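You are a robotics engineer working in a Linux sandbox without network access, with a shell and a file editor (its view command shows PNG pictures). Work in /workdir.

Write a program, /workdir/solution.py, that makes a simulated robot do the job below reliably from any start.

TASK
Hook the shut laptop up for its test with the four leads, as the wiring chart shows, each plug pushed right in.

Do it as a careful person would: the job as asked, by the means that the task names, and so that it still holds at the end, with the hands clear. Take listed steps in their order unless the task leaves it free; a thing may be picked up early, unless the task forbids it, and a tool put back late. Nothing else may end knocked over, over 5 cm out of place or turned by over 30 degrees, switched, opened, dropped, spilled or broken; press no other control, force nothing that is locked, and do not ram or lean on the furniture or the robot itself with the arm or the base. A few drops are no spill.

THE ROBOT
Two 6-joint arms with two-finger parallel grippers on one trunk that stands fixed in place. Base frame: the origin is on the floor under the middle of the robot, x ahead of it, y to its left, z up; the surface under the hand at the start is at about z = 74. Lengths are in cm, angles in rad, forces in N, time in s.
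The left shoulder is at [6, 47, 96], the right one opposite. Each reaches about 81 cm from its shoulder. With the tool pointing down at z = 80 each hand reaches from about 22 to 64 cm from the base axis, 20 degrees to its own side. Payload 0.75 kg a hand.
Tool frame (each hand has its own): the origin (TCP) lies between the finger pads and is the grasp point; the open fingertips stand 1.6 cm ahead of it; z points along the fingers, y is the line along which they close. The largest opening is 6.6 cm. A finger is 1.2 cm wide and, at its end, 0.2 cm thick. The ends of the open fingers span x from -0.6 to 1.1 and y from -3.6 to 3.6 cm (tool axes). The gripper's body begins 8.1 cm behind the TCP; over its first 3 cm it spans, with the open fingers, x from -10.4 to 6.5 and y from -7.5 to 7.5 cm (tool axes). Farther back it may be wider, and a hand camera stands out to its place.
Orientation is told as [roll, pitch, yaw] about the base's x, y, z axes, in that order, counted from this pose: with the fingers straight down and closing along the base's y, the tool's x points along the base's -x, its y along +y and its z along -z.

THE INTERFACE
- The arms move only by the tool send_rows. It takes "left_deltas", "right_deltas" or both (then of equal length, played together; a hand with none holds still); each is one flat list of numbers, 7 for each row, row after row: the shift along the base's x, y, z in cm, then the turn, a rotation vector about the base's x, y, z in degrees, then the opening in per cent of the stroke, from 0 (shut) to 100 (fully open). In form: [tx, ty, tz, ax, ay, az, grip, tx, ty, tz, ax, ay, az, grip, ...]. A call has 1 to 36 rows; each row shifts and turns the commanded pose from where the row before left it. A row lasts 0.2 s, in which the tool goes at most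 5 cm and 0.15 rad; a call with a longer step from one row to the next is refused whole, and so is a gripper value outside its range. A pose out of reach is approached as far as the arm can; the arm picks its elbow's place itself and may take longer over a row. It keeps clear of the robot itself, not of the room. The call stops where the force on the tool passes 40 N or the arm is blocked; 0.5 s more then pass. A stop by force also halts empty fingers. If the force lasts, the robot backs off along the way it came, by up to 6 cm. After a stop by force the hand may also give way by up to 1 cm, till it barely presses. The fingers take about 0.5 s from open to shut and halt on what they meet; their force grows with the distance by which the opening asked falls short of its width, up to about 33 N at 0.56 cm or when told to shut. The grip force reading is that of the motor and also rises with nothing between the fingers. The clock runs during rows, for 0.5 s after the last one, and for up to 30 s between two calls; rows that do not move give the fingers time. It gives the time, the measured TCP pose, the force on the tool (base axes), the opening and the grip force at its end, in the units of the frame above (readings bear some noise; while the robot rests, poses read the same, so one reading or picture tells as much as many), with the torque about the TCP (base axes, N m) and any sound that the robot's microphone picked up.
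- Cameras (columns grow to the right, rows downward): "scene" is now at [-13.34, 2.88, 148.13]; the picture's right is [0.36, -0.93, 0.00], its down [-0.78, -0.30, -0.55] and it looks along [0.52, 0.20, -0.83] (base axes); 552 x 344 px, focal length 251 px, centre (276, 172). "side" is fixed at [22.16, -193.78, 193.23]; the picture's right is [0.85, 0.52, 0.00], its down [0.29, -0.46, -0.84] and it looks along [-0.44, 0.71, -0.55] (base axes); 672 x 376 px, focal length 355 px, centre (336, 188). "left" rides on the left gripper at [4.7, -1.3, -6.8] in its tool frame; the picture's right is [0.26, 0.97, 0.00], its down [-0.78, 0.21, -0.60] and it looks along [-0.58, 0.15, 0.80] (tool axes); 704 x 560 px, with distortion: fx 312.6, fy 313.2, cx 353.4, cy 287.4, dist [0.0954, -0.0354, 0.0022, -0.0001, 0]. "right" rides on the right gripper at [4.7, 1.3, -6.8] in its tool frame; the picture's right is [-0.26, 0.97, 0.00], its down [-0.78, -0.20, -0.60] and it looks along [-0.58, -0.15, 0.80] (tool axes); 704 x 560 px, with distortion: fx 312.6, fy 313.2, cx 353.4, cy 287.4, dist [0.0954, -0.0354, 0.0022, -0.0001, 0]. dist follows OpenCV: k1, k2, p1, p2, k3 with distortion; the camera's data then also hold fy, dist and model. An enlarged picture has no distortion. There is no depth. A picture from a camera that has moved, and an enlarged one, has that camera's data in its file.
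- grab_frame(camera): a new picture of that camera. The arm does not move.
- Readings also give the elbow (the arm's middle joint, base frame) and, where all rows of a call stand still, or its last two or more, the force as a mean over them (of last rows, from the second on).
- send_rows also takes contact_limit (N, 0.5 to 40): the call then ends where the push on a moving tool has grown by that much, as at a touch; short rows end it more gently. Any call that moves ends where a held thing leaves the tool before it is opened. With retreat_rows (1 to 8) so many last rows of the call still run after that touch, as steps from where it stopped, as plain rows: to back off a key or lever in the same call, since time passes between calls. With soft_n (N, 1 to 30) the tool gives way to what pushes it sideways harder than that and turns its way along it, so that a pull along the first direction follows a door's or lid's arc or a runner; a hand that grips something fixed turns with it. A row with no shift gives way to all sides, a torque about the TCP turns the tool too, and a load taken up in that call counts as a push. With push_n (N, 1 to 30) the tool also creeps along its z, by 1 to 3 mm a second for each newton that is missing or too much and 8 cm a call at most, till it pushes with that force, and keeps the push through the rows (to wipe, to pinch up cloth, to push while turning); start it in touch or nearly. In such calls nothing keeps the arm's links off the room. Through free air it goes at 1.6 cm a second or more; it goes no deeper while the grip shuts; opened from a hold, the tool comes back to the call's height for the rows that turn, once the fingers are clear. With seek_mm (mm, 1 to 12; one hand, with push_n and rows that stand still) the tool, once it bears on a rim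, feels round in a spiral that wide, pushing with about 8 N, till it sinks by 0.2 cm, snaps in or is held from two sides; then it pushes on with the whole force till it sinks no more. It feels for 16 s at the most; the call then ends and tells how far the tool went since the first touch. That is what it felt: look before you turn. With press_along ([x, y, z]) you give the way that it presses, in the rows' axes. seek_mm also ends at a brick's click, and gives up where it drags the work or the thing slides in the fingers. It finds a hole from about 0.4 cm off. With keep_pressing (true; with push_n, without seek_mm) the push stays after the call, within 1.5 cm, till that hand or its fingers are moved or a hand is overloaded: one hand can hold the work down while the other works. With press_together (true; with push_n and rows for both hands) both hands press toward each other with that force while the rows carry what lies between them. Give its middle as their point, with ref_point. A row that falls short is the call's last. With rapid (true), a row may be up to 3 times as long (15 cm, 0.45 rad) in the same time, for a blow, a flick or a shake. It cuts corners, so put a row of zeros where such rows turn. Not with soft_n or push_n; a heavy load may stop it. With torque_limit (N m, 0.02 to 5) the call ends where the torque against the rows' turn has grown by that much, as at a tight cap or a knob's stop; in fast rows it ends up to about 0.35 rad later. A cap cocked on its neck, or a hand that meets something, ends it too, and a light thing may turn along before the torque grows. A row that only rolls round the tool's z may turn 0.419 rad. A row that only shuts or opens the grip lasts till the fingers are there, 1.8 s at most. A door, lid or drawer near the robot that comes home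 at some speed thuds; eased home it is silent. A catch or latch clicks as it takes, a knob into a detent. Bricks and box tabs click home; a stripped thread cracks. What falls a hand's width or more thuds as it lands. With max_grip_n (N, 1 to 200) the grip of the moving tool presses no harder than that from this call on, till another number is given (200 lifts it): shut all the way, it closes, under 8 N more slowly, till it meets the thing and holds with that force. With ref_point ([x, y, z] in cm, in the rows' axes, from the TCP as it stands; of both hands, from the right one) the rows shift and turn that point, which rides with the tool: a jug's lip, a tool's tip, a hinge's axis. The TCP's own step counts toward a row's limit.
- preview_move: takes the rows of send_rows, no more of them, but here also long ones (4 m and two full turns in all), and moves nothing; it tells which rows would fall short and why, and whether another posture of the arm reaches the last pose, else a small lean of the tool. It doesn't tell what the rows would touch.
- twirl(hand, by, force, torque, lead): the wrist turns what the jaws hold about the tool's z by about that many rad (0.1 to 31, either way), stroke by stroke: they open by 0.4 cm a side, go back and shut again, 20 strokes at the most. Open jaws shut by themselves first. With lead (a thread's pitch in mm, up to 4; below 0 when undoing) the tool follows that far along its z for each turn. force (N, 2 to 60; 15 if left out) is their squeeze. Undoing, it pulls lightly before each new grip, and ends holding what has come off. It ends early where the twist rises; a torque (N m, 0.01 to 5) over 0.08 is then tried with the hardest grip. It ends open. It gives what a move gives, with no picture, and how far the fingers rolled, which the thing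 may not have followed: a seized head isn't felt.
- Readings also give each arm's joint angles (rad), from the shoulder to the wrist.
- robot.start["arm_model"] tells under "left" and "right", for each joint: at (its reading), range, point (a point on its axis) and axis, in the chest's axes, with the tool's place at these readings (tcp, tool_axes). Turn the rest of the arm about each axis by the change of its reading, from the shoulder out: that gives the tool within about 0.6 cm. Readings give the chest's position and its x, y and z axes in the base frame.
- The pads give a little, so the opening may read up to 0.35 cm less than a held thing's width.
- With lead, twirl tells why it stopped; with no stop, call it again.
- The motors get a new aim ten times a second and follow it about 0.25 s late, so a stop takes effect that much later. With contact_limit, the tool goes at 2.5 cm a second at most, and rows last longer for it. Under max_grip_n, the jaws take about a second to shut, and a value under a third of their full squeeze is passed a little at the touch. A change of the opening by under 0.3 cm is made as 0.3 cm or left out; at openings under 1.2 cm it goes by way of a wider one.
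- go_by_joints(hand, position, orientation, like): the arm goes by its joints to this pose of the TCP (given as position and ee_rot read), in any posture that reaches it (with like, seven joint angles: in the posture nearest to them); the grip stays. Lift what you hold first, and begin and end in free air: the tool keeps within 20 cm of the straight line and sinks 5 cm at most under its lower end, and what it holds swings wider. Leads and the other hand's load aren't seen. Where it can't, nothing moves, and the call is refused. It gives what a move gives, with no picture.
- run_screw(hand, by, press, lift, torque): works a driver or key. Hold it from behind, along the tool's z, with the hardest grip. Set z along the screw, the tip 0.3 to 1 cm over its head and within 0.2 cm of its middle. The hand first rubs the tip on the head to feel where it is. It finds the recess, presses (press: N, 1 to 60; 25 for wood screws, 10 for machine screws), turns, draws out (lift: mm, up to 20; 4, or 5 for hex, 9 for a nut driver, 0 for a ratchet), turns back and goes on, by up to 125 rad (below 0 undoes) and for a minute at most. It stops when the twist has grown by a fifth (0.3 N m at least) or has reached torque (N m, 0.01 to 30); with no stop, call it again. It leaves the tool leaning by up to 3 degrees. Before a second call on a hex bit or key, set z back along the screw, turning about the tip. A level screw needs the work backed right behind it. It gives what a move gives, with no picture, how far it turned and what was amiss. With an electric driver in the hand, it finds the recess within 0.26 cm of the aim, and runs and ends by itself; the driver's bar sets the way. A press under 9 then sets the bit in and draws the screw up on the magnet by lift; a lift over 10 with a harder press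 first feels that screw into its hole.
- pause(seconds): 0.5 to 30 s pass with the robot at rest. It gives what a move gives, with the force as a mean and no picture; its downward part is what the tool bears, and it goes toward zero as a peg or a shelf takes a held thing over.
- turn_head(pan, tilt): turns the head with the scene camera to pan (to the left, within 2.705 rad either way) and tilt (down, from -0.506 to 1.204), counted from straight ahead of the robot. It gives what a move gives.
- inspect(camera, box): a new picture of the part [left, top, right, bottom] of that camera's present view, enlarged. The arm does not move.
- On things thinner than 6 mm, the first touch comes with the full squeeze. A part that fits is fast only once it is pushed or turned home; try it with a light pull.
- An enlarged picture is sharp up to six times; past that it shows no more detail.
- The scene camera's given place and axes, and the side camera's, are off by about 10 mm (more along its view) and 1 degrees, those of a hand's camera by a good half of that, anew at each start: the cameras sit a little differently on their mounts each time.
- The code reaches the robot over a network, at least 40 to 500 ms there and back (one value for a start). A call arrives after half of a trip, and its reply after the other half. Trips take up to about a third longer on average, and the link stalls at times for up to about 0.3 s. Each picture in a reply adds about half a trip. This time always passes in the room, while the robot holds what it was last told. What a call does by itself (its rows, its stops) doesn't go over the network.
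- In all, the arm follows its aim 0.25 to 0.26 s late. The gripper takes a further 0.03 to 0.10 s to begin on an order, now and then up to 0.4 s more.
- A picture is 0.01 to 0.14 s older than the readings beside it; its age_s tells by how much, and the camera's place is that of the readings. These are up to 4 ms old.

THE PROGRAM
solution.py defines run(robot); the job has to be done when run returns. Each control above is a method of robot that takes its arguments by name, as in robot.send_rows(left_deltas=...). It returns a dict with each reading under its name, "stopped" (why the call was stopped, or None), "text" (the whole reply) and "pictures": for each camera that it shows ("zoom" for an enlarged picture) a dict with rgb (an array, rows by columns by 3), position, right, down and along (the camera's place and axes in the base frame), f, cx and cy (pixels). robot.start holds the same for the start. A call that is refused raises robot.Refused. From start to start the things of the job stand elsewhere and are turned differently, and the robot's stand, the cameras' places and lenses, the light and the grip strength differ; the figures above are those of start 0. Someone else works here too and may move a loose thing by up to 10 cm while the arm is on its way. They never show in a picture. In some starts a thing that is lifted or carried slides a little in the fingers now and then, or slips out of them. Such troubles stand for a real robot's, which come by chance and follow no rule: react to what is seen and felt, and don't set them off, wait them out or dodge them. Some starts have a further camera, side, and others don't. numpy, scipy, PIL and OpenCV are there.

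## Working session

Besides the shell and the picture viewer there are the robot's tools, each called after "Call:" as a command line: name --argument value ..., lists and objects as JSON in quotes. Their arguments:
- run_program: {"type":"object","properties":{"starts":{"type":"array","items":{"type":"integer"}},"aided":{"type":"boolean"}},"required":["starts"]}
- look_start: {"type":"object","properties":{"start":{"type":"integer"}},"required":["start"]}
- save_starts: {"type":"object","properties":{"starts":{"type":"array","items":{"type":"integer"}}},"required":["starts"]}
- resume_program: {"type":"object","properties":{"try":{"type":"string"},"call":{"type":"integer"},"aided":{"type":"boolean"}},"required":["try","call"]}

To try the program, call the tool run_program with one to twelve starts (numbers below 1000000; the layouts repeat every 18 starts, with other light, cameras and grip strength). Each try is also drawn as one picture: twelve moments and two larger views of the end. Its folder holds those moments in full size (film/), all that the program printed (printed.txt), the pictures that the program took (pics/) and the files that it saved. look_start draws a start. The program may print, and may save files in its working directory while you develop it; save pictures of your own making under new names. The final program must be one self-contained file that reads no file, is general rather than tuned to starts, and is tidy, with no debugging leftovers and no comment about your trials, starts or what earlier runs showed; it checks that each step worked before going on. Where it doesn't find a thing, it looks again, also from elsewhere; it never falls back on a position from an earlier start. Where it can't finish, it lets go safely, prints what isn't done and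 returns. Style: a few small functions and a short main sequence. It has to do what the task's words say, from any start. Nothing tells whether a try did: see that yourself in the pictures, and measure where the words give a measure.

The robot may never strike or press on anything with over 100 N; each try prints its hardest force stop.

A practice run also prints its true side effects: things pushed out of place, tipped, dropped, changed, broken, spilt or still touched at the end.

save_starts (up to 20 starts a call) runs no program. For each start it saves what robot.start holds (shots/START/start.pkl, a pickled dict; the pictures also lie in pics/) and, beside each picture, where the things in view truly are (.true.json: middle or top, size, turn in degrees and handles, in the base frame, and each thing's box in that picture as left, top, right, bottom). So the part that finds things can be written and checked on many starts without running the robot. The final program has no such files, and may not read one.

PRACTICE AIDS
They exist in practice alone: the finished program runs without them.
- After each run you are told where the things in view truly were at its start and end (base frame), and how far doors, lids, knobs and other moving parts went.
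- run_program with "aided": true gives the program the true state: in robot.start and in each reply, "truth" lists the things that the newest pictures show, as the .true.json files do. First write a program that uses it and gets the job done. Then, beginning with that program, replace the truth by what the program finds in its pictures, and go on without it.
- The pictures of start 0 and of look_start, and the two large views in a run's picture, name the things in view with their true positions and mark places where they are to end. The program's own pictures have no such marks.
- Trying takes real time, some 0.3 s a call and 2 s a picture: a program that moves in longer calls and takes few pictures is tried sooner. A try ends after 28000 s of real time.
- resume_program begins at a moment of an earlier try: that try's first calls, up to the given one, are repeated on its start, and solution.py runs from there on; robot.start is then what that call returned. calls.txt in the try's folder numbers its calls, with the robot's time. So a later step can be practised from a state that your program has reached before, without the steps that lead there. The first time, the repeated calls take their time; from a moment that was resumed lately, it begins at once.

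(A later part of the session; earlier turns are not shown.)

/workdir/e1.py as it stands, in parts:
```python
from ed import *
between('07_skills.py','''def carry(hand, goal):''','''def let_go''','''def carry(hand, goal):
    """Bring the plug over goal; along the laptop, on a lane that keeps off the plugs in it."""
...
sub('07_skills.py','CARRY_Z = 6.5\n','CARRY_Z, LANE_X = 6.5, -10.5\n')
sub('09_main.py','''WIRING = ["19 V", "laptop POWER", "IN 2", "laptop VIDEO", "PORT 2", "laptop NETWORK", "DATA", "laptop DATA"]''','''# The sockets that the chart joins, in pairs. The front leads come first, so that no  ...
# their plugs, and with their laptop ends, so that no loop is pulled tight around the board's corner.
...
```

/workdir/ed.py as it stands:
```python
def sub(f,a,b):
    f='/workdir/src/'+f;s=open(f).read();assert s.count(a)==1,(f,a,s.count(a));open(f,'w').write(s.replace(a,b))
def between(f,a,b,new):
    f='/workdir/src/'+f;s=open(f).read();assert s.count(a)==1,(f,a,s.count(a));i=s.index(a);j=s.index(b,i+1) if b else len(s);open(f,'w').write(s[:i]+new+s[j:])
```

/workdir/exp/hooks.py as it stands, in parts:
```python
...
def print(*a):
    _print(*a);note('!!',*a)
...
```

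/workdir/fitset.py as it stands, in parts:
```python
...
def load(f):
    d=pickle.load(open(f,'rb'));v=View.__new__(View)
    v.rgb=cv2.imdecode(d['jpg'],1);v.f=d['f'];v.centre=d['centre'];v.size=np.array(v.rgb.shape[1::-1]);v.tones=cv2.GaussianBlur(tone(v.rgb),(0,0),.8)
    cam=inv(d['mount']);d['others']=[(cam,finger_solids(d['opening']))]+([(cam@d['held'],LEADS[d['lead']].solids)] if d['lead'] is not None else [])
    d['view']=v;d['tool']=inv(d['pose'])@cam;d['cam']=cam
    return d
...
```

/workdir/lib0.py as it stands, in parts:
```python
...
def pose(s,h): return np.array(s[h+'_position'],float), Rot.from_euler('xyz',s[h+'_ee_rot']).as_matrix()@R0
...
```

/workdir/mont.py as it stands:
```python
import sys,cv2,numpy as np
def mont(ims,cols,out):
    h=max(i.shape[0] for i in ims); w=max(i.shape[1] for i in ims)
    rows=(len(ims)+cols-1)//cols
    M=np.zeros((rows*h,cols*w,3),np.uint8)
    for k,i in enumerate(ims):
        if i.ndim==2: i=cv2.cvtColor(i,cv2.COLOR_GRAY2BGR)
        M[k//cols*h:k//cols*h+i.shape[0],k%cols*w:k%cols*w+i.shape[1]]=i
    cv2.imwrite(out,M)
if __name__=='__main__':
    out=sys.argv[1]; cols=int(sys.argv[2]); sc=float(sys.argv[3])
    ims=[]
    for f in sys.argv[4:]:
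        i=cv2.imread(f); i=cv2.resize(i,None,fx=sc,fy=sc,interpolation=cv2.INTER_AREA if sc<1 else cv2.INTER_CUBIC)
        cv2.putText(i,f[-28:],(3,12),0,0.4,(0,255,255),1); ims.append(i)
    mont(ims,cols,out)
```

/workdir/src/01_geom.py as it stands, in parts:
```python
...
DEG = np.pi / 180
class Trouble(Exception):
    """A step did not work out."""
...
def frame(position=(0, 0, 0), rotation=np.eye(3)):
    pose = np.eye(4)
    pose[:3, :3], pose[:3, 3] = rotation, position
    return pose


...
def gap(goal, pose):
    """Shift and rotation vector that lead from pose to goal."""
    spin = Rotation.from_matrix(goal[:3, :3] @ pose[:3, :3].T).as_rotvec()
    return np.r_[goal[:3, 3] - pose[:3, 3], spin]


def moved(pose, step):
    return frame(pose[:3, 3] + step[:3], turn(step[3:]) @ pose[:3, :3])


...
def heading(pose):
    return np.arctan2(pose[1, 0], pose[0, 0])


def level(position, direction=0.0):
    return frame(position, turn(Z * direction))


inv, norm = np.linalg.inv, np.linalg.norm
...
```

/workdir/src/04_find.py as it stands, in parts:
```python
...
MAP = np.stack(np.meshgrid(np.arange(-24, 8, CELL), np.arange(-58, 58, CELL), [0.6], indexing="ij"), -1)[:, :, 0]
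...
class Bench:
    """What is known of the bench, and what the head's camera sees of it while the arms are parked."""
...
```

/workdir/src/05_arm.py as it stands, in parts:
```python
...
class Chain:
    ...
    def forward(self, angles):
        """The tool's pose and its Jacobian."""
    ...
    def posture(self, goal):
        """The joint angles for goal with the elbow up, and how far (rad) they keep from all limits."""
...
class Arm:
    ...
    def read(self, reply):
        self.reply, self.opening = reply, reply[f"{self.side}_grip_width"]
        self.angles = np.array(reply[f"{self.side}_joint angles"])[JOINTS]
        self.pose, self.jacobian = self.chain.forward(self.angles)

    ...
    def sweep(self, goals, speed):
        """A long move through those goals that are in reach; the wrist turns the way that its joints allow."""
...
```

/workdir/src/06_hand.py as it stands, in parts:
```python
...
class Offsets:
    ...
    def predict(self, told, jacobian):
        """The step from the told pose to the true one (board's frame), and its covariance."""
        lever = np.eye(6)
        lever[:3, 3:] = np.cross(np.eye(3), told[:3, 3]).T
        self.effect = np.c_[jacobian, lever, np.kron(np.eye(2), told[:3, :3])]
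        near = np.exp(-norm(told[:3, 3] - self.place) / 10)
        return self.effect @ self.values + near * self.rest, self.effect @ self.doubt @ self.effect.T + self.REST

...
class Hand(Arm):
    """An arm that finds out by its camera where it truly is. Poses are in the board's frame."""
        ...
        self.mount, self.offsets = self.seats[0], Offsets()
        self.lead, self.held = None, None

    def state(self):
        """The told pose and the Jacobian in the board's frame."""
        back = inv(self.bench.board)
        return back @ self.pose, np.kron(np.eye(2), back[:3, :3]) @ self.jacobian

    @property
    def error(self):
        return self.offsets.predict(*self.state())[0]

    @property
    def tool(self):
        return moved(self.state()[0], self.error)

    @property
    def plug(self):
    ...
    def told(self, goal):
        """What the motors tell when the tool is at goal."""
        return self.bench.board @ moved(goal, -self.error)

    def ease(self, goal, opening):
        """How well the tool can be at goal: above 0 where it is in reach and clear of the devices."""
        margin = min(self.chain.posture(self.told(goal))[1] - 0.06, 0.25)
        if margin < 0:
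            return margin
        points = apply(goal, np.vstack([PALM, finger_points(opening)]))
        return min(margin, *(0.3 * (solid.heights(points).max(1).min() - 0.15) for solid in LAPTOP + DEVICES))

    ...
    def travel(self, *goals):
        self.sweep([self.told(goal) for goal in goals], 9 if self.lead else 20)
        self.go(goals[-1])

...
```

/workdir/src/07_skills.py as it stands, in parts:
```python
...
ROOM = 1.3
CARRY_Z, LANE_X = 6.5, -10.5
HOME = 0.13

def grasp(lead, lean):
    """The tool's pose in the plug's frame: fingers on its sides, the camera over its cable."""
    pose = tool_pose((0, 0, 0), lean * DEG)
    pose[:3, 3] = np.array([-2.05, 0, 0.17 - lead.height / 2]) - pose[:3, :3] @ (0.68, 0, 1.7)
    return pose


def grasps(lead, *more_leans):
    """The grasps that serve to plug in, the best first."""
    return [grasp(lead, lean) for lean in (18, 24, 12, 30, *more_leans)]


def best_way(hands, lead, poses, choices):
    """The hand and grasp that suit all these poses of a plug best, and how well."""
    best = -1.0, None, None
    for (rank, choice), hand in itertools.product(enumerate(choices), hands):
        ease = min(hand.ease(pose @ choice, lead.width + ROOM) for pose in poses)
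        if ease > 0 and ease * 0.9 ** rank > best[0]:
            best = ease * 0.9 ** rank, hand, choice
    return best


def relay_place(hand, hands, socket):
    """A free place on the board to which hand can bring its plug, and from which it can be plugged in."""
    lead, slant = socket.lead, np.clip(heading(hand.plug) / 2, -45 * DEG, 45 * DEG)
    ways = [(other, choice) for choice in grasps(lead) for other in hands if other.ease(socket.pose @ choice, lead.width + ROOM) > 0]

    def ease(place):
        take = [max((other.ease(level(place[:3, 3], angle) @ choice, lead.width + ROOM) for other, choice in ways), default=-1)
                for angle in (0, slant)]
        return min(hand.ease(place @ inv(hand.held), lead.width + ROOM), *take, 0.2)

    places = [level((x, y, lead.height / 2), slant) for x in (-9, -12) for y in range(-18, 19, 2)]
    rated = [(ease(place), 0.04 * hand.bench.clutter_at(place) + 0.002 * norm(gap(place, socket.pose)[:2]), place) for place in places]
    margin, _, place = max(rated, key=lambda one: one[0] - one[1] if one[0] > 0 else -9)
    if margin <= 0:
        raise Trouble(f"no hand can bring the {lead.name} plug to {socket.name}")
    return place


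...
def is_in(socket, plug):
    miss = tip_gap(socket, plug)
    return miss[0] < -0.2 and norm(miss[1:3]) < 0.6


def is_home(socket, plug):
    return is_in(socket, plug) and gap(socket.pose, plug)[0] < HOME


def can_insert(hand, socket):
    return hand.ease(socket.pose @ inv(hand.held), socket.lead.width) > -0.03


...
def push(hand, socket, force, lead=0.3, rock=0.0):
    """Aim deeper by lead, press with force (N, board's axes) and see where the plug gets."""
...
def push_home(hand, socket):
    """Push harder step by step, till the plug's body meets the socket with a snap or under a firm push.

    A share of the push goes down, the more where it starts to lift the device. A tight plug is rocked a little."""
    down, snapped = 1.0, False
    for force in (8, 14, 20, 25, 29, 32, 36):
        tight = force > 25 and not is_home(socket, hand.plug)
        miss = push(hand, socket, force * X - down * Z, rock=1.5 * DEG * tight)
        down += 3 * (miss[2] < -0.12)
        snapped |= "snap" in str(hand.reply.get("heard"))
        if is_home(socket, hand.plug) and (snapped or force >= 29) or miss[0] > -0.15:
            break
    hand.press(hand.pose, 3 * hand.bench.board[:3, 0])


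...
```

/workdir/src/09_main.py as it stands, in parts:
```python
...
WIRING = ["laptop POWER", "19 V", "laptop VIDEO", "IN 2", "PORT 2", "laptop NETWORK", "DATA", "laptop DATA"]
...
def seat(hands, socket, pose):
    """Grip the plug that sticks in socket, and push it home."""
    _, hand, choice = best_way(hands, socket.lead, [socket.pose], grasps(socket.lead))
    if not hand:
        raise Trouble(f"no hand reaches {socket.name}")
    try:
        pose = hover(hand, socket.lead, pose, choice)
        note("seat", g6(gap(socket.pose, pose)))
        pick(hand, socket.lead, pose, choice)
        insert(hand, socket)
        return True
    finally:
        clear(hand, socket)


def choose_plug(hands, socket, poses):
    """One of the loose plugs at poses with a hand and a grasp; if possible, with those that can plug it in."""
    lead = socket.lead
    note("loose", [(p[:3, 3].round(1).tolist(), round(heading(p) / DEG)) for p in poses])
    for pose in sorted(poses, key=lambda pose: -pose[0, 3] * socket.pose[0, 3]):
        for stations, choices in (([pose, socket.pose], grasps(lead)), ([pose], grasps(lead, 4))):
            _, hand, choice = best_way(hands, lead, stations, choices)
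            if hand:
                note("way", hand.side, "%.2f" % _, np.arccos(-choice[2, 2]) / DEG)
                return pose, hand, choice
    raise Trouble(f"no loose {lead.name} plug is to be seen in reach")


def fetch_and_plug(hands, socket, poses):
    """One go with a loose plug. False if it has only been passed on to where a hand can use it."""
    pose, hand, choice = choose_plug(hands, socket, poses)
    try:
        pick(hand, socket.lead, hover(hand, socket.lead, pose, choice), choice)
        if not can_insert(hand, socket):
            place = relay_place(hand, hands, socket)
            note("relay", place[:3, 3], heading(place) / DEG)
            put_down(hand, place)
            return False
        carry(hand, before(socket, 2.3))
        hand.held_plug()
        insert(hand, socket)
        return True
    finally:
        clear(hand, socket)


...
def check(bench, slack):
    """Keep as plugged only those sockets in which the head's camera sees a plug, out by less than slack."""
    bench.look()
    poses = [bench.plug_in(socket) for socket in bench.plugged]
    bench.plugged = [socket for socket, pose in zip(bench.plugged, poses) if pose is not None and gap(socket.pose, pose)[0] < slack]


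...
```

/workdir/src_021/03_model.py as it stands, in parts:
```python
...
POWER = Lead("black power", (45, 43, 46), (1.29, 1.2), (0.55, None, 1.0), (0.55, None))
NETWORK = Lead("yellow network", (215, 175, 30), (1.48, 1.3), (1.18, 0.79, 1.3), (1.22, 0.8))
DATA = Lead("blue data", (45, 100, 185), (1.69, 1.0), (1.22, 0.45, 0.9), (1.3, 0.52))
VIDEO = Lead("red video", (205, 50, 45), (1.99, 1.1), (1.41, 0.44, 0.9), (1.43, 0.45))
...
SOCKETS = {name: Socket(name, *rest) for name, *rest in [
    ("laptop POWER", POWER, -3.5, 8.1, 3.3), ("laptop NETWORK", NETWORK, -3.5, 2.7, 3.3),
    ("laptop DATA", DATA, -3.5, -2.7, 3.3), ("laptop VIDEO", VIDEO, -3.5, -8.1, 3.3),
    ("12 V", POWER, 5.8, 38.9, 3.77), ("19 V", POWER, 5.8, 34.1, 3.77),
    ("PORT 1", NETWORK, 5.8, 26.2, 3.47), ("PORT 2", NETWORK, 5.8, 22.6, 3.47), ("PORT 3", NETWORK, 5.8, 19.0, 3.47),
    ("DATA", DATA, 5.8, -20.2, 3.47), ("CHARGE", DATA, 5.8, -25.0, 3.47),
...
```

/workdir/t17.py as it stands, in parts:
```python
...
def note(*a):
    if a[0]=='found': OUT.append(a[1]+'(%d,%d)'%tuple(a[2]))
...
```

View /workdir/v/a.png

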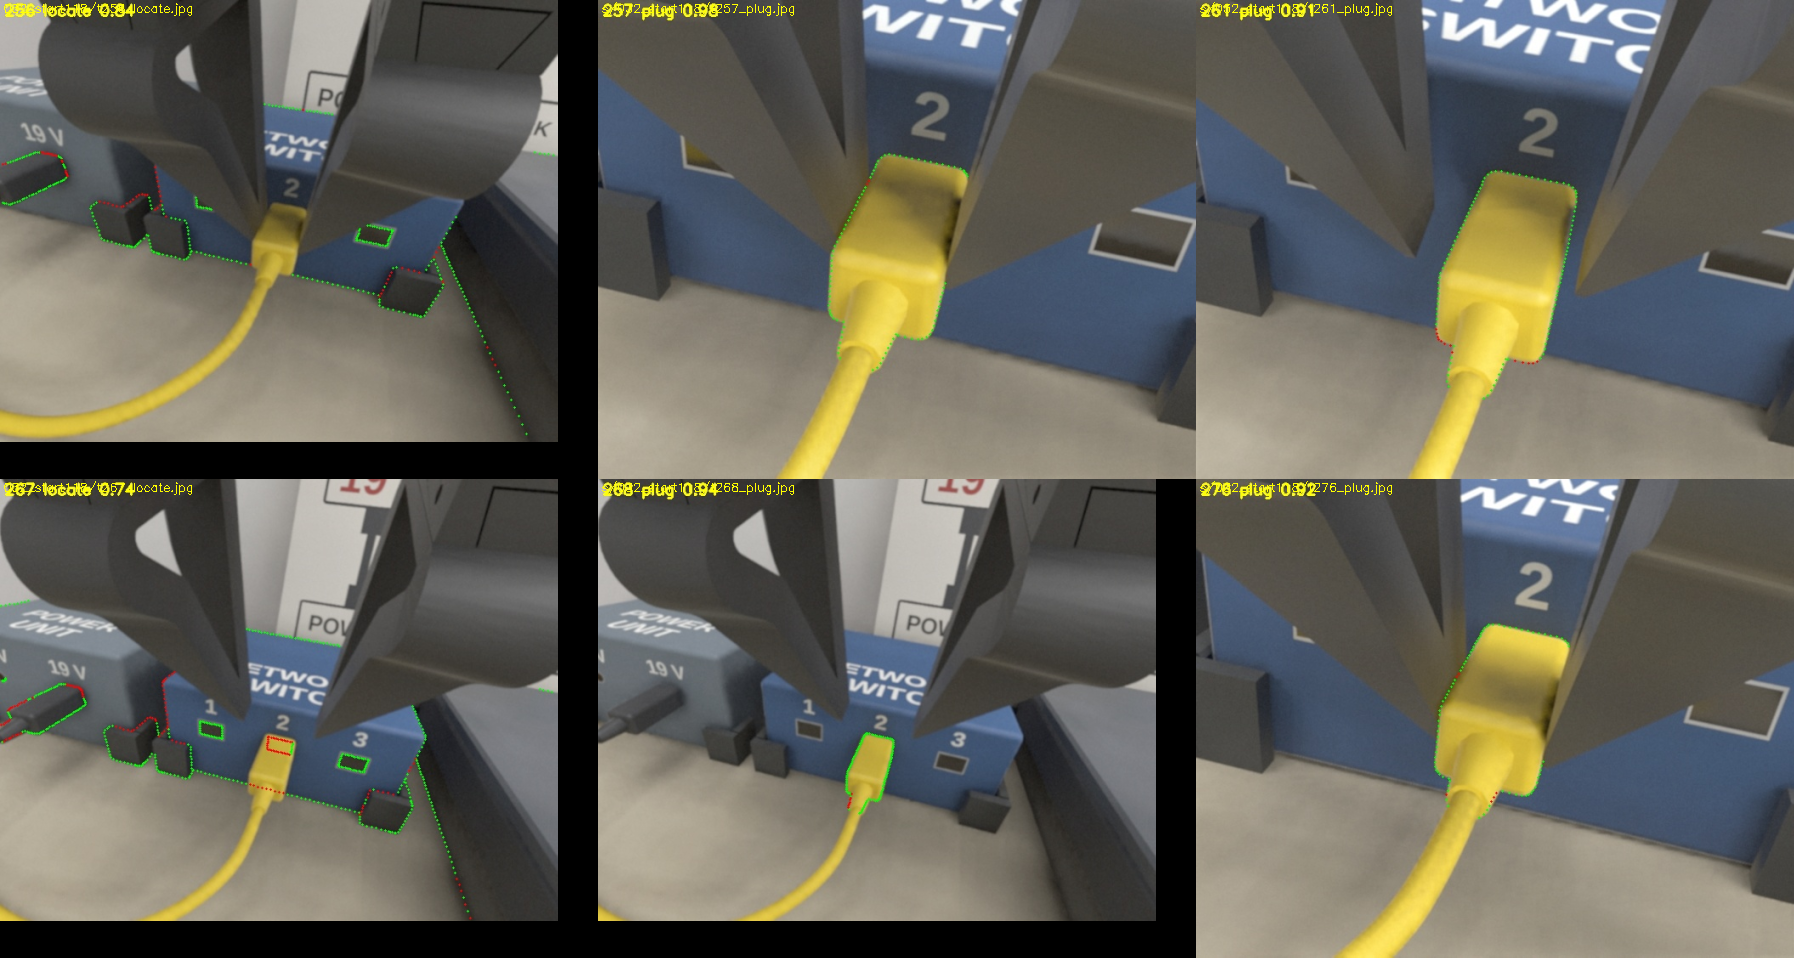

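```bash
cd /workdir; cat > t28.py <<'E'
import sys,re,glob,collections,numpy as np
np.set_printoptions(precision=3,suppress=True,linewidth=200)
rel=[];push=[]
for d in sys.argv[1:]:
    try: L=open(d+'/log.txt').read().splitlines()
    except: continue
    seq=[];lean=18
    for l in L:
        n,_,t=l.partition(' ');w=t.split()
        if not w: continue
        if w[0]=='==': cur=t[3:];seq=[];seat=False
        elif w[0]=='seat': seat=True
        elif w[0]=='way': lean=float(w[3])
        elif w[0]=='push':
            m=re.match(r'push \[(.*?)\] (\S+) \[(.*?)\|',t);F=[float(x) for x in m[1].split()];v=[float(x) for x in re.findall(r'-?\d+\.\d+',m[3])]
            seq.append((F[0],float(m[2]),v[2],'snap' in t))
        elif w[0]=='released' and not seat:
            v=[float(x) for x in re.findall(r'-?\d+\.\d+',t)]
            rel.append((cur,v[0],v[2],lean,d))
            k=[i for i,s in enumerate(seq) if s[3]]
            if k: push.append((cur,*seq[k[0]-1][1:3],*seq[k[0]][1:3],d))
for s in dict.fromkeys(r[0] for r in rel):
    a=np.array([r[1:4] for r in rel if r[0]==s]);p=np.array([r[1:5] for r in push if r[0]==s])
    print('%-15s n=%d slope %.2f'%(s,len(a),np.polyfit(a[:,1],a[:,0],1)[0]),'z',a[:,1].min(),a[:,1].max(),'snaps',len(p))
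    for k in (0,.7,1,1.4):
        x=a[:,0]+k*a[:,1];b=p[:,0]+k*p[:,1];c=p[:,2]+k*p[:,3]
        print('    k %.1f released %.2f..%.2f sd %.3f | snapped %.2f..%.2f | before snap min %s'%(k,x.min(),x.max(),x.std(),c.min(),c.max(),np.sort(b)[:4]))
E
python3 t28.py runs/02[3-7]_start* runs/032_start*; python3 summ.py runs/032_start1{08,09,10,11,12,13,14,16,17,19} | grep -E '####|\{|<|29:|32:' | cut -c1-260
```

```text
19 V            n=32 slope -0.72 z 0.01 0.13 snaps 32
    k 0.0 released -0.17..0.05 sd 0.049 | snapped -0.17..0.04 | before snap min [0.05 0.07 0.12 0.13]
    k 0.7 released -0.09..0.08 sd 0.044 | snapped -0.21..0.07 | before snap min [0.099 0.112 0.165 0.169]
    k 1.0 released -0.07..0.10 sd 0.045 | snapped -0.22..0.09 | before snap min [0.12 0.13 0.18 0.19]
    k 1.4 released -0.05..0.13 sd 0.049 | snapped -0.24..0.12 | before snap min [0.148 0.154 0.2   0.218]
laptop POWER    n=32 slope -0.62 z -0.11 0.12 snaps 27
    k 0.0 released -0.20..0.01 sd 0.047 | snapped -0.18..-0.01 | before snap min [0.21 0.21 0.25 0.28]
    k 0.7 released -0.12..-0.01 sd 0.033 | snapped -0.15..0.00 | before snap min [0.203 0.259 0.259 0.279]
    k 1.0 released -0.15..0.01 sd 0.039 | snapped -0.15..0.02 | before snap min [0.2  0.25 0.27 0.28]
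    k 1.4 released -0.19..0.04 sd 0.053 | snapped -0.15..0.04 | before snap min [0.196 0.238 0.258 0.274]
IN 2            n=32 slope -0.89 z -0.05 0.01 snaps 25
    k 0.0 released -0.06..0.01 sd 0.020 | snapped -0.08..0.11 | before snap min [0.17 0.33 0.35 0.35]
    k 0.7 released -0.06..-0.01 sd 0.016 | snapped -0.10..0.10 | before snap min [0.114 0.33  0.35  0.357]
    k 1.0 released -0.07..-0.02 sd 0.016 | snapped -0.11..0.09 | before snap min [0.09 0.33 0.33 0.35]
    k 1.4 released -0.08..-0.02 sd 0.017 | snapped -0.13..0.08 | before snap min [0.058 0.29  0.33  0.35 ]
laptop VIDEO    n=31 slope -0.64 z -0.07 0.09 snaps 24
    k 0.0 released -0.08..0.03 sd 0.024 | snapped -0.13..0.14 | before snap min [0.3  0.32 0.32 0.33]
    k 0.7 released -0.06..0.00 sd 0.014 | snapped -0.10..0.10 | before snap min [0.249 0.308 0.327 0.33 ]
    k 1.0 released -0.08..0.01 sd 0.018 | snapped -0.09..0.08 | before snap min [0.21 0.29 0.33 0.33]
    k 1.4 released -0.10..0.05 sd 0.026 | snapped -0.12..0.06 | before snap min [0.158 0.266 0.326 0.33 ]
PORT 2          n=32 slope -1.04 z -0.13 -0.01 snaps 23
    k 0.0 released -0.03..0.14 sd 0.038 | snapped -0.05..0.14 | before snap min [0.21 0.21 0.22 0.24]
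    k 0.7 released -0.07..0.07 sd 0.030 | snapped -0.08..0.12 | before snap min [0.161 0.178 0.182 0.21 ]
    k 1.0 released -0.08..0.04 sd 0.029 | snapped -0.09..0.11 | before snap min [0.11 0.16 0.17 0.21]
    k 1.4 released -0.11..0.01 sd 0.030 | snapped -0.11..0.10 | before snap min [0.042 0.136 0.154 0.17 ]
laptop NETWORK  n=30 slope -1.40 z -0.06 0.04 snaps 17
    k 0.0 released -0.07..0.12 sd 0.039 | snapped -0.12..0.03 | before snap min [0.13 0.14 0.18 0.19]
    k 0.7 released -0.06..0.08 sd 0.028 | snapped -0.09..0.02 | before snap min [0.123 0.168 0.19  0.197]
    k 1.0 released -0.06..0.06 sd 0.025 | snapped -0.10..0.02 | before snap min [0.12 0.18 0.19 0.2 ]
    k 1.4 released -0.08..0.04 sd 0.023 | snapped -0.12..0.02 | before snap min [0.116 0.19  0.196 0.204]
DATA            n=32 slope -0.62 z 0.03 0.08 snaps 28
    k 0.0 released -0.12..0.00 sd 0.032 | snapped -0.18..0.06 | before snap min [0.14 0.21 0.25 0.26]
    k 0.7 released -0.07..0.06 sd 0.030 | snapped -0.28..0.09 | before snap min [0.168 0.196 0.299 0.309]
    k 1.0 released -0.05..0.08 sd 0.031 | snapped -0.33..0.10 | before snap min [0.15 0.22 0.32 0.32]
    k 1.4 released -0.03..0.11 sd 0.033 | snapped -0.39..0.12 | before snap min [0.126 0.252 0.3   0.322]
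laptop DATA     n=31 slope -0.78 z -0.04 0.12 snaps 27
    k 0.0 released -0.13..0.02 sd 0.033 | snapped -0.20..0.03 | before snap min [0.26 0.27 0.3  0.3 ]
    k 0.7 released -0.10..0.02 sd 0.024 | snapped -0.17..0.01 | before snap min [0.295 0.3   0.305 0.317]
    k 1.0 released -0.11..0.03 sd 0.025 | snapped -0.15..0.02 | before snap min [0.3  0.31 0.32 0.32]
    k 1.4 released -0.13..0.04 sd 0.030 | snapped -0.13..0.03 | before snap min [0.3   0.324 0.33  0.34 ]
##### runs/032_start108 board [43.37 10.37 75.14] 0.00643317
[237] PORT 2: L 0.25/18 L3 0:1.08 8:.60 14:.16 20:-.02 25:-.02 29:-.03 =>  0.02
[371] laptop DATA: R 0.05/30 L4 0:.78 4:.73 8:.66 14:.57 20:.37 25:.36 29:-.06* => -0.00 {[434] !! All eight plugs are home.}
##### runs/032_start109 board [40.44 -4.57 76.47] -0.0073983
[235] laptop VIDEO: R 0.25/18 L4 0:.83(-10,4) 2~:.80(-8,5) 2~:.72(12,3) 2~:.70(11,4) 2~:.66 2~:.65 8:.60 14:.43 20:.07 25:-.05 29:-.05 => -0.03
[339] PORT 2: L 0.25/18 L3 0:1.01 8:.56 14:.06 20:-.06 25:-.06 29:-.07 => -0.02
[387] laptop NETWORK: L 0.25/18 L3 0:1.11(4,10) 2~:1.00 8:.58 14:.10 20:-.07 25:-.08 29:-.08 => -0.05
[483] laptop DATA: R 0.25/18 {[505] pm 0.51} L6 0:.81 4:.61 8:.49 14:-.01* =>  0.00 {[547] !! All eight plugs are home.}
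##### runs/032_start110 board [40.13  7.96 75.67] 0.00803922
[453] laptop DATA: R 0.25/18 L3 0:.88 4:.77 2~:.72 8:.59 14:.43 20:-.01* => -0.05 {[512] !! All eight plugs are home.}
##### runs/032_start111 board [52.32 12.68 76.63] -0.0026802
[9] laptop POWER: L 0.25/18 L3 0:.79 2~:.72 8:.55 14:.40 20:.09 25:-.10 29:-.12 => -0.15
[157] laptop VIDEO: R 0.04/30 L4 0:.73(13,6) 2~:.67 2~:.68 8:.68 14:.54 20:.35 25:.35 29:-.06* => -0.02
[209] IN 2: R 0.25/18 L3 0:.81 4:.67 8:.52 14:.18 20:-.06 25:-.07 29:-.07 => -0.05
[255] PORT 2: L 0.25/18 L3 0:1.27(24,21) 2~:1.04(-9,-3) 2~:.90 8:.53 14:.15 20:-.06 25:-.07 29:-.07 => -0.03
[305] laptop NETWORK: L 0.25/18 L3 0:1.07 8:.57 14:.22 20:-.06 25:-.06 29:-.07 => -0.04
[391] laptop DATA: R 0.25/18 {[409] relay [-12.   -6.    0.5] 36.23412151305354}
[409] laptop DATA: L 0.25/18 L3 0:.71 2~:.70 2~:.58 8:.46 14:.14 20:-.10 25:-.10 29:-.10 => -0.08 <lPOWER 0.98 0.18> <19 V 0.89 0.13> {[472] !! All eight plugs are home.}
##### runs/032_start112 board [40.83  1.39 75.59] -0.0089268
[303] PORT 2: L 0.25/18 L3 0:1.08 8:.57 14:.17 20:-.05 25:-.05 29:-.05 =>  0.02
[431] laptop DATA: R 0.25/18 L3 0:.71(-9,-1) 2~:.59 8:.45 14:.30 20:-.12* => -0.09 {[490] !! All eight plugs are home.}
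##### runs/032_start113 board [46.68 -4.14 74.76] 0.01290273
[9] laptop POWER: L 0.25/18 L4 0:.83 2~:.81 8:.60 14:.45 20:.30 25:-.10 29:-.11 {[60] pm 0.59} => -0.10
[274] DATA: R 0.25/18 L3 0:.77 4:.65 8:.47 14:.12 20:-.11 25:-.12 29:-.14 => -0.07
[324] laptop DATA: R 0.25/18 L3 0:.78(-9,4) 2~:.71 8:.50 14:.35 20:-.04* => -0.04 {[381] !! All eight plugs are home.}
##### runs/032_start114 board [41.89  4.03 74.87] 0.00447093
[9] laptop POWER: L 0.25/18 {[36] pm 0.58} L3 0:.83 2~:.81 8:.56 14:.39 20:-.07* => -0.06
[104] laptop VIDEO: R 0.25/18 L3 0:.82(-14,1) 2~:.76(-9,1) 2~:.72 8:.63 {[144] pm 0.48} 14:.42 20:-.07* => -0.03
[191] PORT 2: L 0.25/18 {[213] pm 0.17} {[214] pm 0.55} L3 0:1.15(-4,10) 2~:1.10 2~:1.09 8:1.01 14:.75 {[233] pm 0.51} 20:.25 25:-.03* => -0.02
[328] laptop DATA: R 0.25/18 L3 0:.82 4:.72 8:.57 14:.41 20:-.06* => -0.05 <19 V 0.92 0.12> {[385] !! All eight plugs are home.}
##### runs/032_start116 board [ 55.56 -10.5   76.82] 0.00888
[9] laptop POWER: L 0.25/18 {[88] relay [-12.    6.    0.6] -44.75185703826133}
[88] laptop POWER: R 0.09/18 {[167] pm 0.55} L4 0:.79(12,25) 2~:.78 2~:.78 8:.50 14:.33 20:-.14* => -0.15
[288] laptop VIDEO: R 0.25/18 L3 0:.78 4:.68 8:.56 14:.24 20:.02 25:.01 29:.02 =>  0.02
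[380] PORT 2: L 0.12/24 L4 0:1.12 2~:1.00 8:.59 14:.11 20:-.02 25:-.01 29:-.01 =>  0.03
[428] laptop NETWORK: L 0.25/18 {[450] relay [-12.     6.     0.65] -42.63534559572244}
[539] laptop DATA: R 0.25/18 L4 0:.84(15,21) 2~:.78 6:.59 8:.42 14:.03* =>  0.02 <lPOWER 0.99 0.12> <19 V 0.69 -0.02> {[602] !! All eight plugs are home.}
##### runs/032_start117 board [44.85 11.77 76.18] 0.00389812
[9] laptop POWER: L 0.25/18 L3 0:.80 8:.55 14:.41 20:.29 25:-.16(3,-11) 29:-.17(4,-9) => -0.12
[58] 19 V: L 0.25/18 {[83] pm 0.50} {[86] pm 0.54} L3 0:.85 2~:.78 8:.43 14:-.06* => -0.02
[105] laptop VIDEO: R 0.17/24 L3 0:.80 4:.74 2~:.70 8:.57 14:.46 20:.15 25:-.06 29:-.06 =>  0.00
[199] PORT 2: L 0.25/18 L4 0:1.10 8:.67 14:.16 20:.01 25:-.00 29:-.00 =>  0.05
[245] laptop NETWORK: L 0.25/18 L3 0:1.11 8:.62 14:.09 20:-.07 25:-.07 29:-.07 =>  0.00
[341] laptop DATA: R 0.25/18 {[359] relay [-9.  -4.   0.5] 37.36502580275107}
[359] laptop DATA: L 0.25/18 L4 0:.71 2~:.66 8:.50 14:.29 20:.27 25:-.15* => -0.07 <lPOWER 0.98 0.18> {[423] !! All eight plugs are home.}
##### runs/032_start119 board [46.43 -3.98 75.58] 0.00669279
[55] 19 V: L 0.25/18 {[81] pm 0.52} {held 1.2 [-0.33  0.02 -0.13| 0.1  0.6 -0.8]} L3 0:.83 8:.51 14:-.02* => -0.03
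[100] laptop VIDEO: R 0.25/18 L3 0:.84 4:.70 8:.60 14:.55 20:.10 25:-.05 29:-.05 => -0.03
[238] laptop NETWORK: L 0.20/24 L3 0:1.04 8:.55 14:.16 20:-.07 25:-.07 29:-.07 =>  0.01
[334] laptop DATA: R 0.25/18 L3 0:.73 8:.55 14:.39 20:-.08* => -0.02 {[393] !! All eight plugs are home.}
```

```bash
cd /workdir; cat > t29.py <<'E'
import pickle,glob,types
exec(''.join(open(f).read() for f in sorted(glob.glob('/workdir/src/*.py'))))
np.set_printoptions(precision=2,suppress=True,linewidth=200)
s=pickle.load(open('/workdir/shots/10/start.pkl','rb'));rob=types.SimpleNamespace(start=s)
b=Bench(rob);hands=[Hand(rob,x,b) for x in('left','right')]
so=SOCKETS['laptop NETWORK']
for dx in (0,1,2,3):
  b.board=level((55.4+dx,-5.1,74.8))
  for h in hands:
    print(dx,h.side,'socket',np.array([h.ease(so.pose@g,2.8) for g in grasps(NETWORK,4)]),'place',*[np.array([h.ease(level((-12.1,-.7,.65),a*DEG)@g,2.8) for g in grasps(NETWORK,4)]) for a in(-52,-25,0)])
E
OMP_NUM_THREADS=1 python3 t29.py; grep -E '^\[(40[6-9]|41[0-9]|42[01]|24[0-9]|22[5-9])\]' runs/032_start118/steps.txt | head -3 | cut -c1-200; python3 mont.py v/a.png 3 0.8 runs/032_start118/t{404,405,408,418,443,1156}_*.jpg 2>&1 | tail -1
```

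```text
0 left socket [-1.06 -1.06 -1.06 -0.04 -1.06] place [ 0.15  0.22  0.03  0.25 -1.06] [ 0.09  0.16 -0.03  0.2  -1.06] [-0.13 -0.03 -1.06  0.02 -1.06]
0 right socket [ 0.09  0.15 -0.02  0.19 -1.06] place [ 0.1   0.05  0.14 -0.02  0.18] [0.25 0.25 0.25 0.24 0.24] [0.25 0.25 0.25 0.25 0.25]
1 left socket [-1.06 -1.06 -1.06 -0.11 -1.06] place [ 0.12  0.2  -0.01  0.25 -1.06] [ 0.06  0.14 -0.09  0.19 -1.06] [-1.06 -0.07 -1.06 -0.01 -1.06]
1 right socket [ 0.04  0.12 -1.06  0.17 -1.06] place [ 0.07  0.02  0.11 -0.05  0.15] [0.24 0.24 0.23 0.22 0.21] [0.25 0.25 0.25 0.25 0.25]
2 left socket [-1.06 -1.06 -1.06 -1.06 -1.06] place [ 0.09  0.17 -0.06  0.23 -1.06] [ 0.02  0.11 -1.06  0.17 -1.06] [-1.06 -0.13 -1.06 -0.04 -1.06]
2 right socket [-0.01  0.08 -1.06  0.14 -1.06] place [ 0.03 -0.02  0.08 -0.11  0.12] [0.22 0.22 0.21 0.21 0.18] [0.25 0.25 0.25 0.25 0.23]
3 left socket [-1.06 -1.06 -1.06 -1.06 -1.06] place [ 0.05  0.15 -0.18  0.21 -1.06] [-0.02  0.08 -1.06  0.15 -1.06] [-1.06 -1.06 -1.06 -0.09 -1.06]
3 right socket [-0.12  0.04 -1.06  0.11 -1.06] place [-0.01 -0.08  0.04 -0.2   0.08] [0.19 0.19 0.18 0.19 0.15] [0.25 0.25 0.25 0.25 0.2 ]
[225] left miss [ 0.27  0.04  0.41|-0.6 -2.0  0.5] want [ 10.  10.  28.   1. -81. -33.] err [ -0.  25. -37.  -0.  48.   7.] sag [  6.  -1. -23. -16.  11.  17.] band [ 6. 14.  5.  0.  1.  2.]
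[227] left miss [ 0.14 -0.16  0.12|-0.1 -0.4  0.1] want [ -3.  33.  32.  22. -87. -68.] err [-2. -0.  4.  1.  4. -2.] sag [  6. -25.  24. -16. -37.   9.] band [ 6. 14.  5.  0.  1.  2.]
[227] left miss [ 0.05 -0.13  0.13|-0.1 -0.3 -0.2] want [ 2. -0. -3.  2. -2. -2.] err [-2.  0.  3.  0.  0.  2.] sag [  7. -25.  21. -16. -40.  11.] band [ 6. 14.  4.  0.  1.  2.]
```

```bash
cd /workdir; awk '/^\[116\] ==/{f=1} /^\[178\] ==/{f=0} f' runs/032_start115/log.txt | grep -E 'push|!!|released' | cut -c1-170; echo; grep -hE 'push \[(25|29|32|36)\.' runs/032_start1{08,09,1[0-7],19}/log.txt | awk '{print}' | python3 -c "
import sys,re,numpy as np
for l in sys.stdin:
    m=re.search(r'\] \[(-?\d+\.\d+), (-?\d+\.\d+), (-?\d+\.\d+)\]',l)
    if m and np.linalg.norm([float(x) for x in m.groups()])>30: print(l[:130].rstrip(),round(np.linalg.norm([float(x) for x in m.groups()]),1))"
```

```text
[152] push [0. 0. 0.] 0.79 [-0.11 -0.10  0.02|-0.3 -0.2 -0.2] [-4.28, -4.84, 1.7] {}
[154] push [ 2.   -1.96  0.38] 0.76 [-0.14 -0.09  0.01|-0.3 -0.3 -0.0] [-4.05, -1.06, 1.33] {}
[156] push [ 2.   -3.94  0.68] 0.73 [-0.17  0.09  0.00| 0.2 -0.3 -0.1] [-4.39, -1.16, -0.49] {}
[158] push [ 2.   -1.94  0.77] 0.68 [-0.22  0.05 -0.00| 0.1  0.0  0.2] [-5.02, -3.25, 1.28] {}
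[160] push [ 8.  0. -1.] 0.59 [-0.31  0.00  0.00| 0.5 -0.5 -0.0] [-14.81, -10.07, 5.6] {}
[162] push [14.  0. -1.] 0.57 [-0.33  0.01 -0.01| 0.6 -0.6  0.0] [-15.19, -2.99, -1.88] {}
[164] push [20.  0. -1.] 0.35 [-0.55  0.01 -0.02| 0.2 -0.1 -0.1] [-15.58, 3.67, 1.09] {}
[166] push [25.  0. -1.] 0.34 [-0.56 -0.02 -0.13| 0.4  1.1 -0.3] [-30.85, -15.85, 4.24] {}
[166] !! the right arm was stopped: stopped in row 3 (right hand): the force on the tool passed its limit at 40 N (the readings are from after the stop); the commanded po
[170] push [ 8.  0. -1.] 0.34 [-0.56 -0.03 -0.13| 0.3  0.2 -0.3] [-14.63, -10.57, 6.78] {'stops so far': '1, the hardest at 40 N'}
[172] push [14.  0. -4.] 0.34 [-0.56 -0.04 -0.13| 0.5 -0.0 -0.1] [-18.42, -6.62, 10.55] {'stops so far': '1, the hardest at 40 N'}
[174] push [20.  0. -7.] -0.05 [-0.95 -0.01 -0.02| 0.4 -0.4 -0.0] [-22.53, -7.48, 11.29] {'heard': 'snap', 'stops so far': '1, the hardest at 40 N'}
[178] released [-0.02 -0.04 -0.05| 0.6 -1.0  0.1]

[411] push [25.  0. -1.] 0.36 [-0.54 -0.02  0.01| 0.4  0.3  0.1] [-28.26, -21.1, 2.52] {} 35.4
[203] push [25.  0. -1.] 0.35 [-0.55 -0.03 -0.06| 0.2  0.7 -0.2] [-28.57, -15.0, 1.43] {} 32.3
[166] push [25.  0. -1.] 0.34 [-0.56 -0.02 -0.13| 0.4  1.1 -0.3] [-30.85, -15.85, 4.24] {} 34.9
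[424] push [29.  0. -1.] -0.01 [-1.31  0.02 -0.05|-0.3  0.4  0.1] [-33.74, 6.29, 3.16] {} 34.5
```

```bash
cd /workdir; cp -r src src_032; python3 - <<'E'
from ed import *
between('06_hand.py','    def state(self):','    @property\n    def error','''    def state(self, there=None):
        """The told pose and the Jacobian (the present ones, or those of there) in the board's frame."""
        back, (pose, jacobian) = inv(self.bench.board), there or (self.pose, self.jacobian)
        return back @ pose, np.kron(np.eye(2), back[:3, :3]) @ jacobian

''')
sub('06_hand.py','''    def ease(self, goal, opening):''','''    def told_far(self, goal):
        """The same for a goal far off, where the offsets add up differently."""
        there = self.chain.forward(self.chain.posture(self.told(goal))[0])
        return self.bench.board @ moved(goal, -self.offsets.predict(*self.state(there))[0])

    def ease(self, goal, opening):''')
sub('06_hand.py','margin = min(self.chain.posture(self.told(goal))[1] - 0.06, 0.25)','margin = min(self.chain.posture(self.told_far(goal))[1] - 0.06, 0.25)')
sub('06_hand.py','self.sweep([self.told(goal) for goal in goals]','self.sweep([self.told_far(goal) for goal in goals]')
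sub('07_skills.py','HOME = 0.13','HOME = 0.15')
sub('07_skills.py','''def is_home(socket, plug):
    return is_in(socket, plug) and gap(socket.pose, plug)[0] < HOME
''','''def standing_out(socket, plug):
    """How far a plug stands out of socket. What a picture gets wrong along its line of sight shows
    as a wrong height too, and is taken off by that."""
    return gap(socket.pose, plug)[:3] @ (1, 0, 0.8)


def is_home(socket, plug):
    return is_in(socket, plug) and standing_out(socket, plug) < HOME
''')
sub('07_skills.py','(8, 14, 20, 25, 29, 32, 36)','(8, 14, 20, 25, 26, 29, 32, 36)')
sub('09_main.py','pose is not None and gap(socket.pose, pose)[0] < slack]','pose is not None and standing_out(socket, pose) < slack]')
between('09_main.py','def choose_plug','def fetch_and_plug','''def choose_plug(hands, socket, poses):
    """One of the loose plugs at poses with a hand and a grasp. Best is a grasp that also serves to plug in,
    next best a hand that can do so after a new grip."""
    lead, usual, any_grasp = socket.lead, grasps(socket.lead), grasps(socket.lead, 4)
    note("loose", [(p[:3, 3].round(1).tolist(), round(heading(p) / DEG)) for p in poses])
    able = [hand for hand in hands if best_way([hand], lead, [socket.pose], usual)]
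    for pose in sorted(poses, key=lambda pose: -pose[0, 3] * socket.pose[0, 3]):
        way = (best_way(able, lead, [pose, socket.pose], usual) or best_way(able, lead, [pose], any_grasp)
               or best_way(hands, lead, [pose], any_grasp))
        if way:
            note("way", way[0].side, "%.2f" % way[0].ease(pose @ way[1], lead.width + ROOM), np.arccos(-way[1][2, 2]) / DEG)
            return pose, *way
    raise Trouble(f"no loose {lead.name} plug is to be seen in reach")


''')
between('07_skills.py','def best_way','def relay_place','''def best_way(hands, lead, poses, choices):
    """The hand and grasp that suit all these poses of a plug best; None if none suits."""
    best, way = 0.0, None
    for (rank, choice), hand in itertools.product(enumerate(choices), hands):
        ease = min(hand.ease(pose @ choice, lead.width + ROOM) for pose in poses) * 0.9 ** rank
        if ease > best:
            best, way = ease, (hand, choice)
    return way


''')
sub('09_main.py','''    _, hand, choice = best_way(hands, socket.lead, [socket.pose], grasps(socket.lead))
    if not hand:
        raise Trouble(f"no hand reaches {socket.name}")
''','''    way = best_way(hands, socket.lead, [socket.pose], grasps(socket.lead))
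    if not way:
        raise Trouble(f"no hand reaches {socket.name}")
    hand, choice = way
''')
E
for f in runs/02[3-7]_start*/log.txt runs/032_start*/log.txt; do grep -E '^\[[0-9]+\] (relay|loose|==)' $f | awk -v f=$(basename $(dirname $f)) '/relay/{r=$0; p=prev; want=1; next} /loose/{ if(want){print f, cur, "| from", substr(p,index(p,"loose")+6), "|", substr(r,index(r,"relay")), "| then", substr($0,index($0,"loose")+6); want=0}; prev=$0} /==/{cur=$3" "$4}'; done | grep -v start118 | cut -c1-230
```

```text
023_start8 laptop POWER | from [([-14.0, 15.1, 0.6], -88)] | relay [-12.    6.    0.6] -44.72987129574066 | then [([-12.0, 5.9, 0.6], -49)]
025_start8 laptop POWER | from [([-14.1, 15.1, 0.6], -89)] | relay [-12.    6.    0.6] -44.81357842047914 | then [([-12.2, 5.9, 0.6], -49)]
025_start8 laptop NETWORK | from [([-4.5, 18.5, 0.6], -86)] | relay [-12.     6.     0.65] -43.55497327708376 | then [([-12.0, 6.0, 0.6], -46)]
025_start9 laptop DATA | from [([-4.2, -18.4, 0.5], 75)] | relay [-9.  -4.   0.5] 37.74333300459937 | then [([-9.0, -4.0, 0.5], 39)]
026_start30 laptop NETWORK | from [([-4.2, 18.4, 0.6], -80)] | relay [-12.     6.     0.65] -41.59650360747505 | then [([-12.3, 5.8, 0.6], -51)]
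027_start44 laptop POWER | from [([-8.7, 15.0, 0.6], -89), ([-13.8, 15.0, 0.6], -89)] | relay [-12.    6.    0.6] -44.856205962523156 | then [([-12.2, 6.0, 0.6], -49), ([-9.1, 14.9, 0.6], -96)]
027_start44 laptop NETWORK | from [([-4.6, 18.4, 0.6], -83)] | relay [-12.     6.     0.65] -42.54319492013077 | then [([-12.0, 5.8, 0.6], -48)]
027_start57 laptop DATA | from [([-4.2, -18.3, 0.5], 73)] | relay [-12.   -6.    0.5] 36.57670385156981 | then [([-12.3, -5.8, 0.5], 44)]
032_start111 laptop DATA | from [([-4.4, -18.4, 0.5], 72)] | relay [-12.   -6.    0.5] 36.23412151305354 | then [([-12.2, -5.8, 0.5], 44)]
032_start116 laptop POWER | from [([-8.7, 15.0, 0.6], -89), ([-14.1, 15.0, 0.6], -89)] | relay [-12.    6.    0.6] -44.75185703826133 | then [([-12.2, 6.0, 0.6], -47), ([-8.7, 15.0, 0.6], -94)]
032_start116 laptop NETWORK | from [([-4.3, 18.5, 0.6], -81)] | relay [-12.     6.     0.65] -42.63534559572244 | then [([-12.1, 5.9, 0.6], -48)]
032_start117 laptop DATA | from [([-4.4, -18.3, 0.5], 74)] | relay [-9.  -4.   0.5] 37.36502580275107 | then [([-9.2, -4.1, 0.5], 38)]
```

```bash
cd /workdir; cat > plansim.py <<'E'
import pickle,glob,types,sys,time
exec(''.join(open(f).read() for f in sorted(glob.glob('/workdir/src/*.py'))))
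LAST=[None]
def note(*a):
    if a[0]=='way': LAST[0]='%s %s/%d'%(a[1][0].upper(),a[2],round(a[3]))
s=pickle.load(open('/workdir/shots/10/start.pkl','rb'));rob=types.SimpleNamespace(start=s)
b=Bench(rob);hands=[Hand(rob,x,b) for x in('left','right')];b.clutter=np.zeros(MAP.shape[:2],bool)
C=[(40.8,10),(39.8,-3.7),(39.4,6.4),(49.5,12.7),(40,.7),(45.4,-4.7),(40.5,3.1),(45.1,7.2),(54.5,-10.9),(45.4,11),(55.4,-5.1),(45.8,-5),(50.1,-12.5),(50.5,2.5),(54.3,-3.4),(40.4,-4),(45.8,-10)]
P={'laptop POWER':(-8.7,15,-90),'19 V':(-13.8,15,-90),'laptop VIDEO':(-8.7,-15,90),'IN 2':(-13.8,-15,90),'PORT 2':(.6,18.5,-90),'laptop NETWORK':(-4.5,18.5,-82),'DATA':(.6,-18.4,90),'laptop DATA':(-4.3,-18.4,75)}
for k in map(int,sys.argv[2:]):
  for dx in eval(sys.argv[1]):
    b.board=level((C[k][0]+dx,C[k][1],74.8));out=[];t0=time.time()
    for name in WIRING:
        so=SOCKETS[name];x,y,a=P[name];pose=level((x,y,so.lead.height/2),a*DEG);txt=''
        for n in range(5):
            try:
                pose,hand,ch=choose_plug(hands,so,[pose]);txt+=' '+LAST[0]
                hand.lead,hand.held=so.lead,inv(ch)
                hand.angles=hand.chain.posture(hand.told(pose@ch))[0];hand.pose,hand.jacobian=hand.chain.forward(hand.angles)
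                if can_insert(hand,so): txt+=' in %.2f'%hand.ease(so.pose@ch,so.lead.width);break
                pl=relay_place(hand,hands,so);h=heading(pl)/DEG
                pose=level(pl[:3,3],np.sign(h)*max(abs(h)+7,52)*DEG);txt+=' ->(%d,%d,%d)'%(*pl[:2,3],h)
            except Trouble as t: txt+=' !!'+str(t);break
        else: txt+=' LOOP'
        if '->' in txt or '!!' in txt or float(txt.split()[-1])<.08: out.append(name+':'+txt)
    print(k,dx,'%.0fs'%(time.time()-t0),' | '.join(out),flush=True)
E
export OMP_NUM_THREADS=1; (timeout 560 python3 plansim.py "(-1,0,1,2)" 8 10 14 12 > o1.txt 2>&1 &  timeout 560 python3 plansim.py "(0,1.5)" 3 13 9 0 7 16 5 2 > o2.txt 2>&1; wait); cut -c1-420 o1.txt o2.txt
```

```text
8 -1 3s laptop POWER: L 0.25/30 in 0.02 | laptop NETWORK: L 0.25/18 ->(-12,6,-41) R 0.16/12 in 0.20
8 0 5s laptop POWER: L 0.25/18 ->(-12,6,-45) R 0.08/18 in 0.14 | laptop NETWORK: L 0.25/18 ->(-12,6,-41) R 0.13/12 in 0.20
8 1 5s laptop POWER: L 0.25/18 ->(-12,6,-45) R 0.05/18 in 0.10 | laptop NETWORK: L 0.25/18 ->(-12,6,-40) R 0.10/12 in 0.20
8 2 5s laptop POWER: L 0.23/18 ->(-12,6,-45) R 0.02/18 in 0.06 | laptop NETWORK: L 0.25/24 ->(-12,4,-40) R 0.15/12 in 0.20
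10 -1 1s laptop NETWORK: L 0.25/30 in 0.01
10 0 3s laptop NETWORK: L 0.25/18 ->(-12,0,-41) R 0.07/18 in 0.09
10 1 3s laptop NETWORK: L 0.25/18 ->(-12,0,-40) R 0.03/18 in 0.04
10 2 4s laptop NETWORK: L 0.25/18 ->(-12,0,-41) R 0.09/4 ->(-12,-2,-25) R 0.05/24 in 0.08
14 -1 1s 
14 0 1s 
14 1 1s laptop NETWORK: L 0.25/30 in 0.07
14 2 1s laptop NETWORK: L 0.25/30 in 0.03
12 -1 3s laptop NETWORK: L 0.25/18 ->(-9,8,-40) R 0.17/12 in 0.20
12 0 3s laptop POWER: L 0.25/30 in 0.05 | laptop NETWORK: L 0.25/18 ->(-9,8,-40) R 0.15/12 in 0.20
12 1 3s laptop POWER: L 0.25/30 in 0.01 | laptop NETWORK: L 0.25/18 ->(-12,6,-40) R 0.22/18 in 0.25
12 2 5s laptop POWER: L 0.25/18 ->(-12,8,-45) R 0.17/12 in 0.20 | laptop NETWORK: L 0.25/18 ->(-12,8,-40) R 0.17/12 in 0.20
3 0 3s laptop VIDEO: R 0.25/30 in 0.06 | laptop DATA: R 0.25/18 ->(-9,-8,37) L 0.17/12 in 0.21
3 1.5 3s laptop VIDEO: R 0.25/30 in 0.01 | laptop DATA: R 0.25/18 ->(-9,-8,37) L 0.13/12 in 0.21
13 0 1s 
13 1.5 1s 
9 0 3s laptop DATA: R 0.25/18 ->(-9,-4,37) L 0.25/18 in 0.25
9 1.5 3s laptop DATA: R 0.25/18 ->(-9,-4,37) L 0.25/18 in 0.25
0 0 1s 
0 1.5 1s 
7 0 1s 
7 1.5 1s 
16 0 3s laptop NETWORK: L 0.25/18 ->(-9,4,-41) R 0.25/18 in 0.25
16 1.5 3s laptop NETWORK: L 0.25/18 ->(-9,4,-41) R 0.22/18 in 0.25
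5 0 1s 
5 1.5 1s 
2 0 1s 
2 1.5 1s 
```

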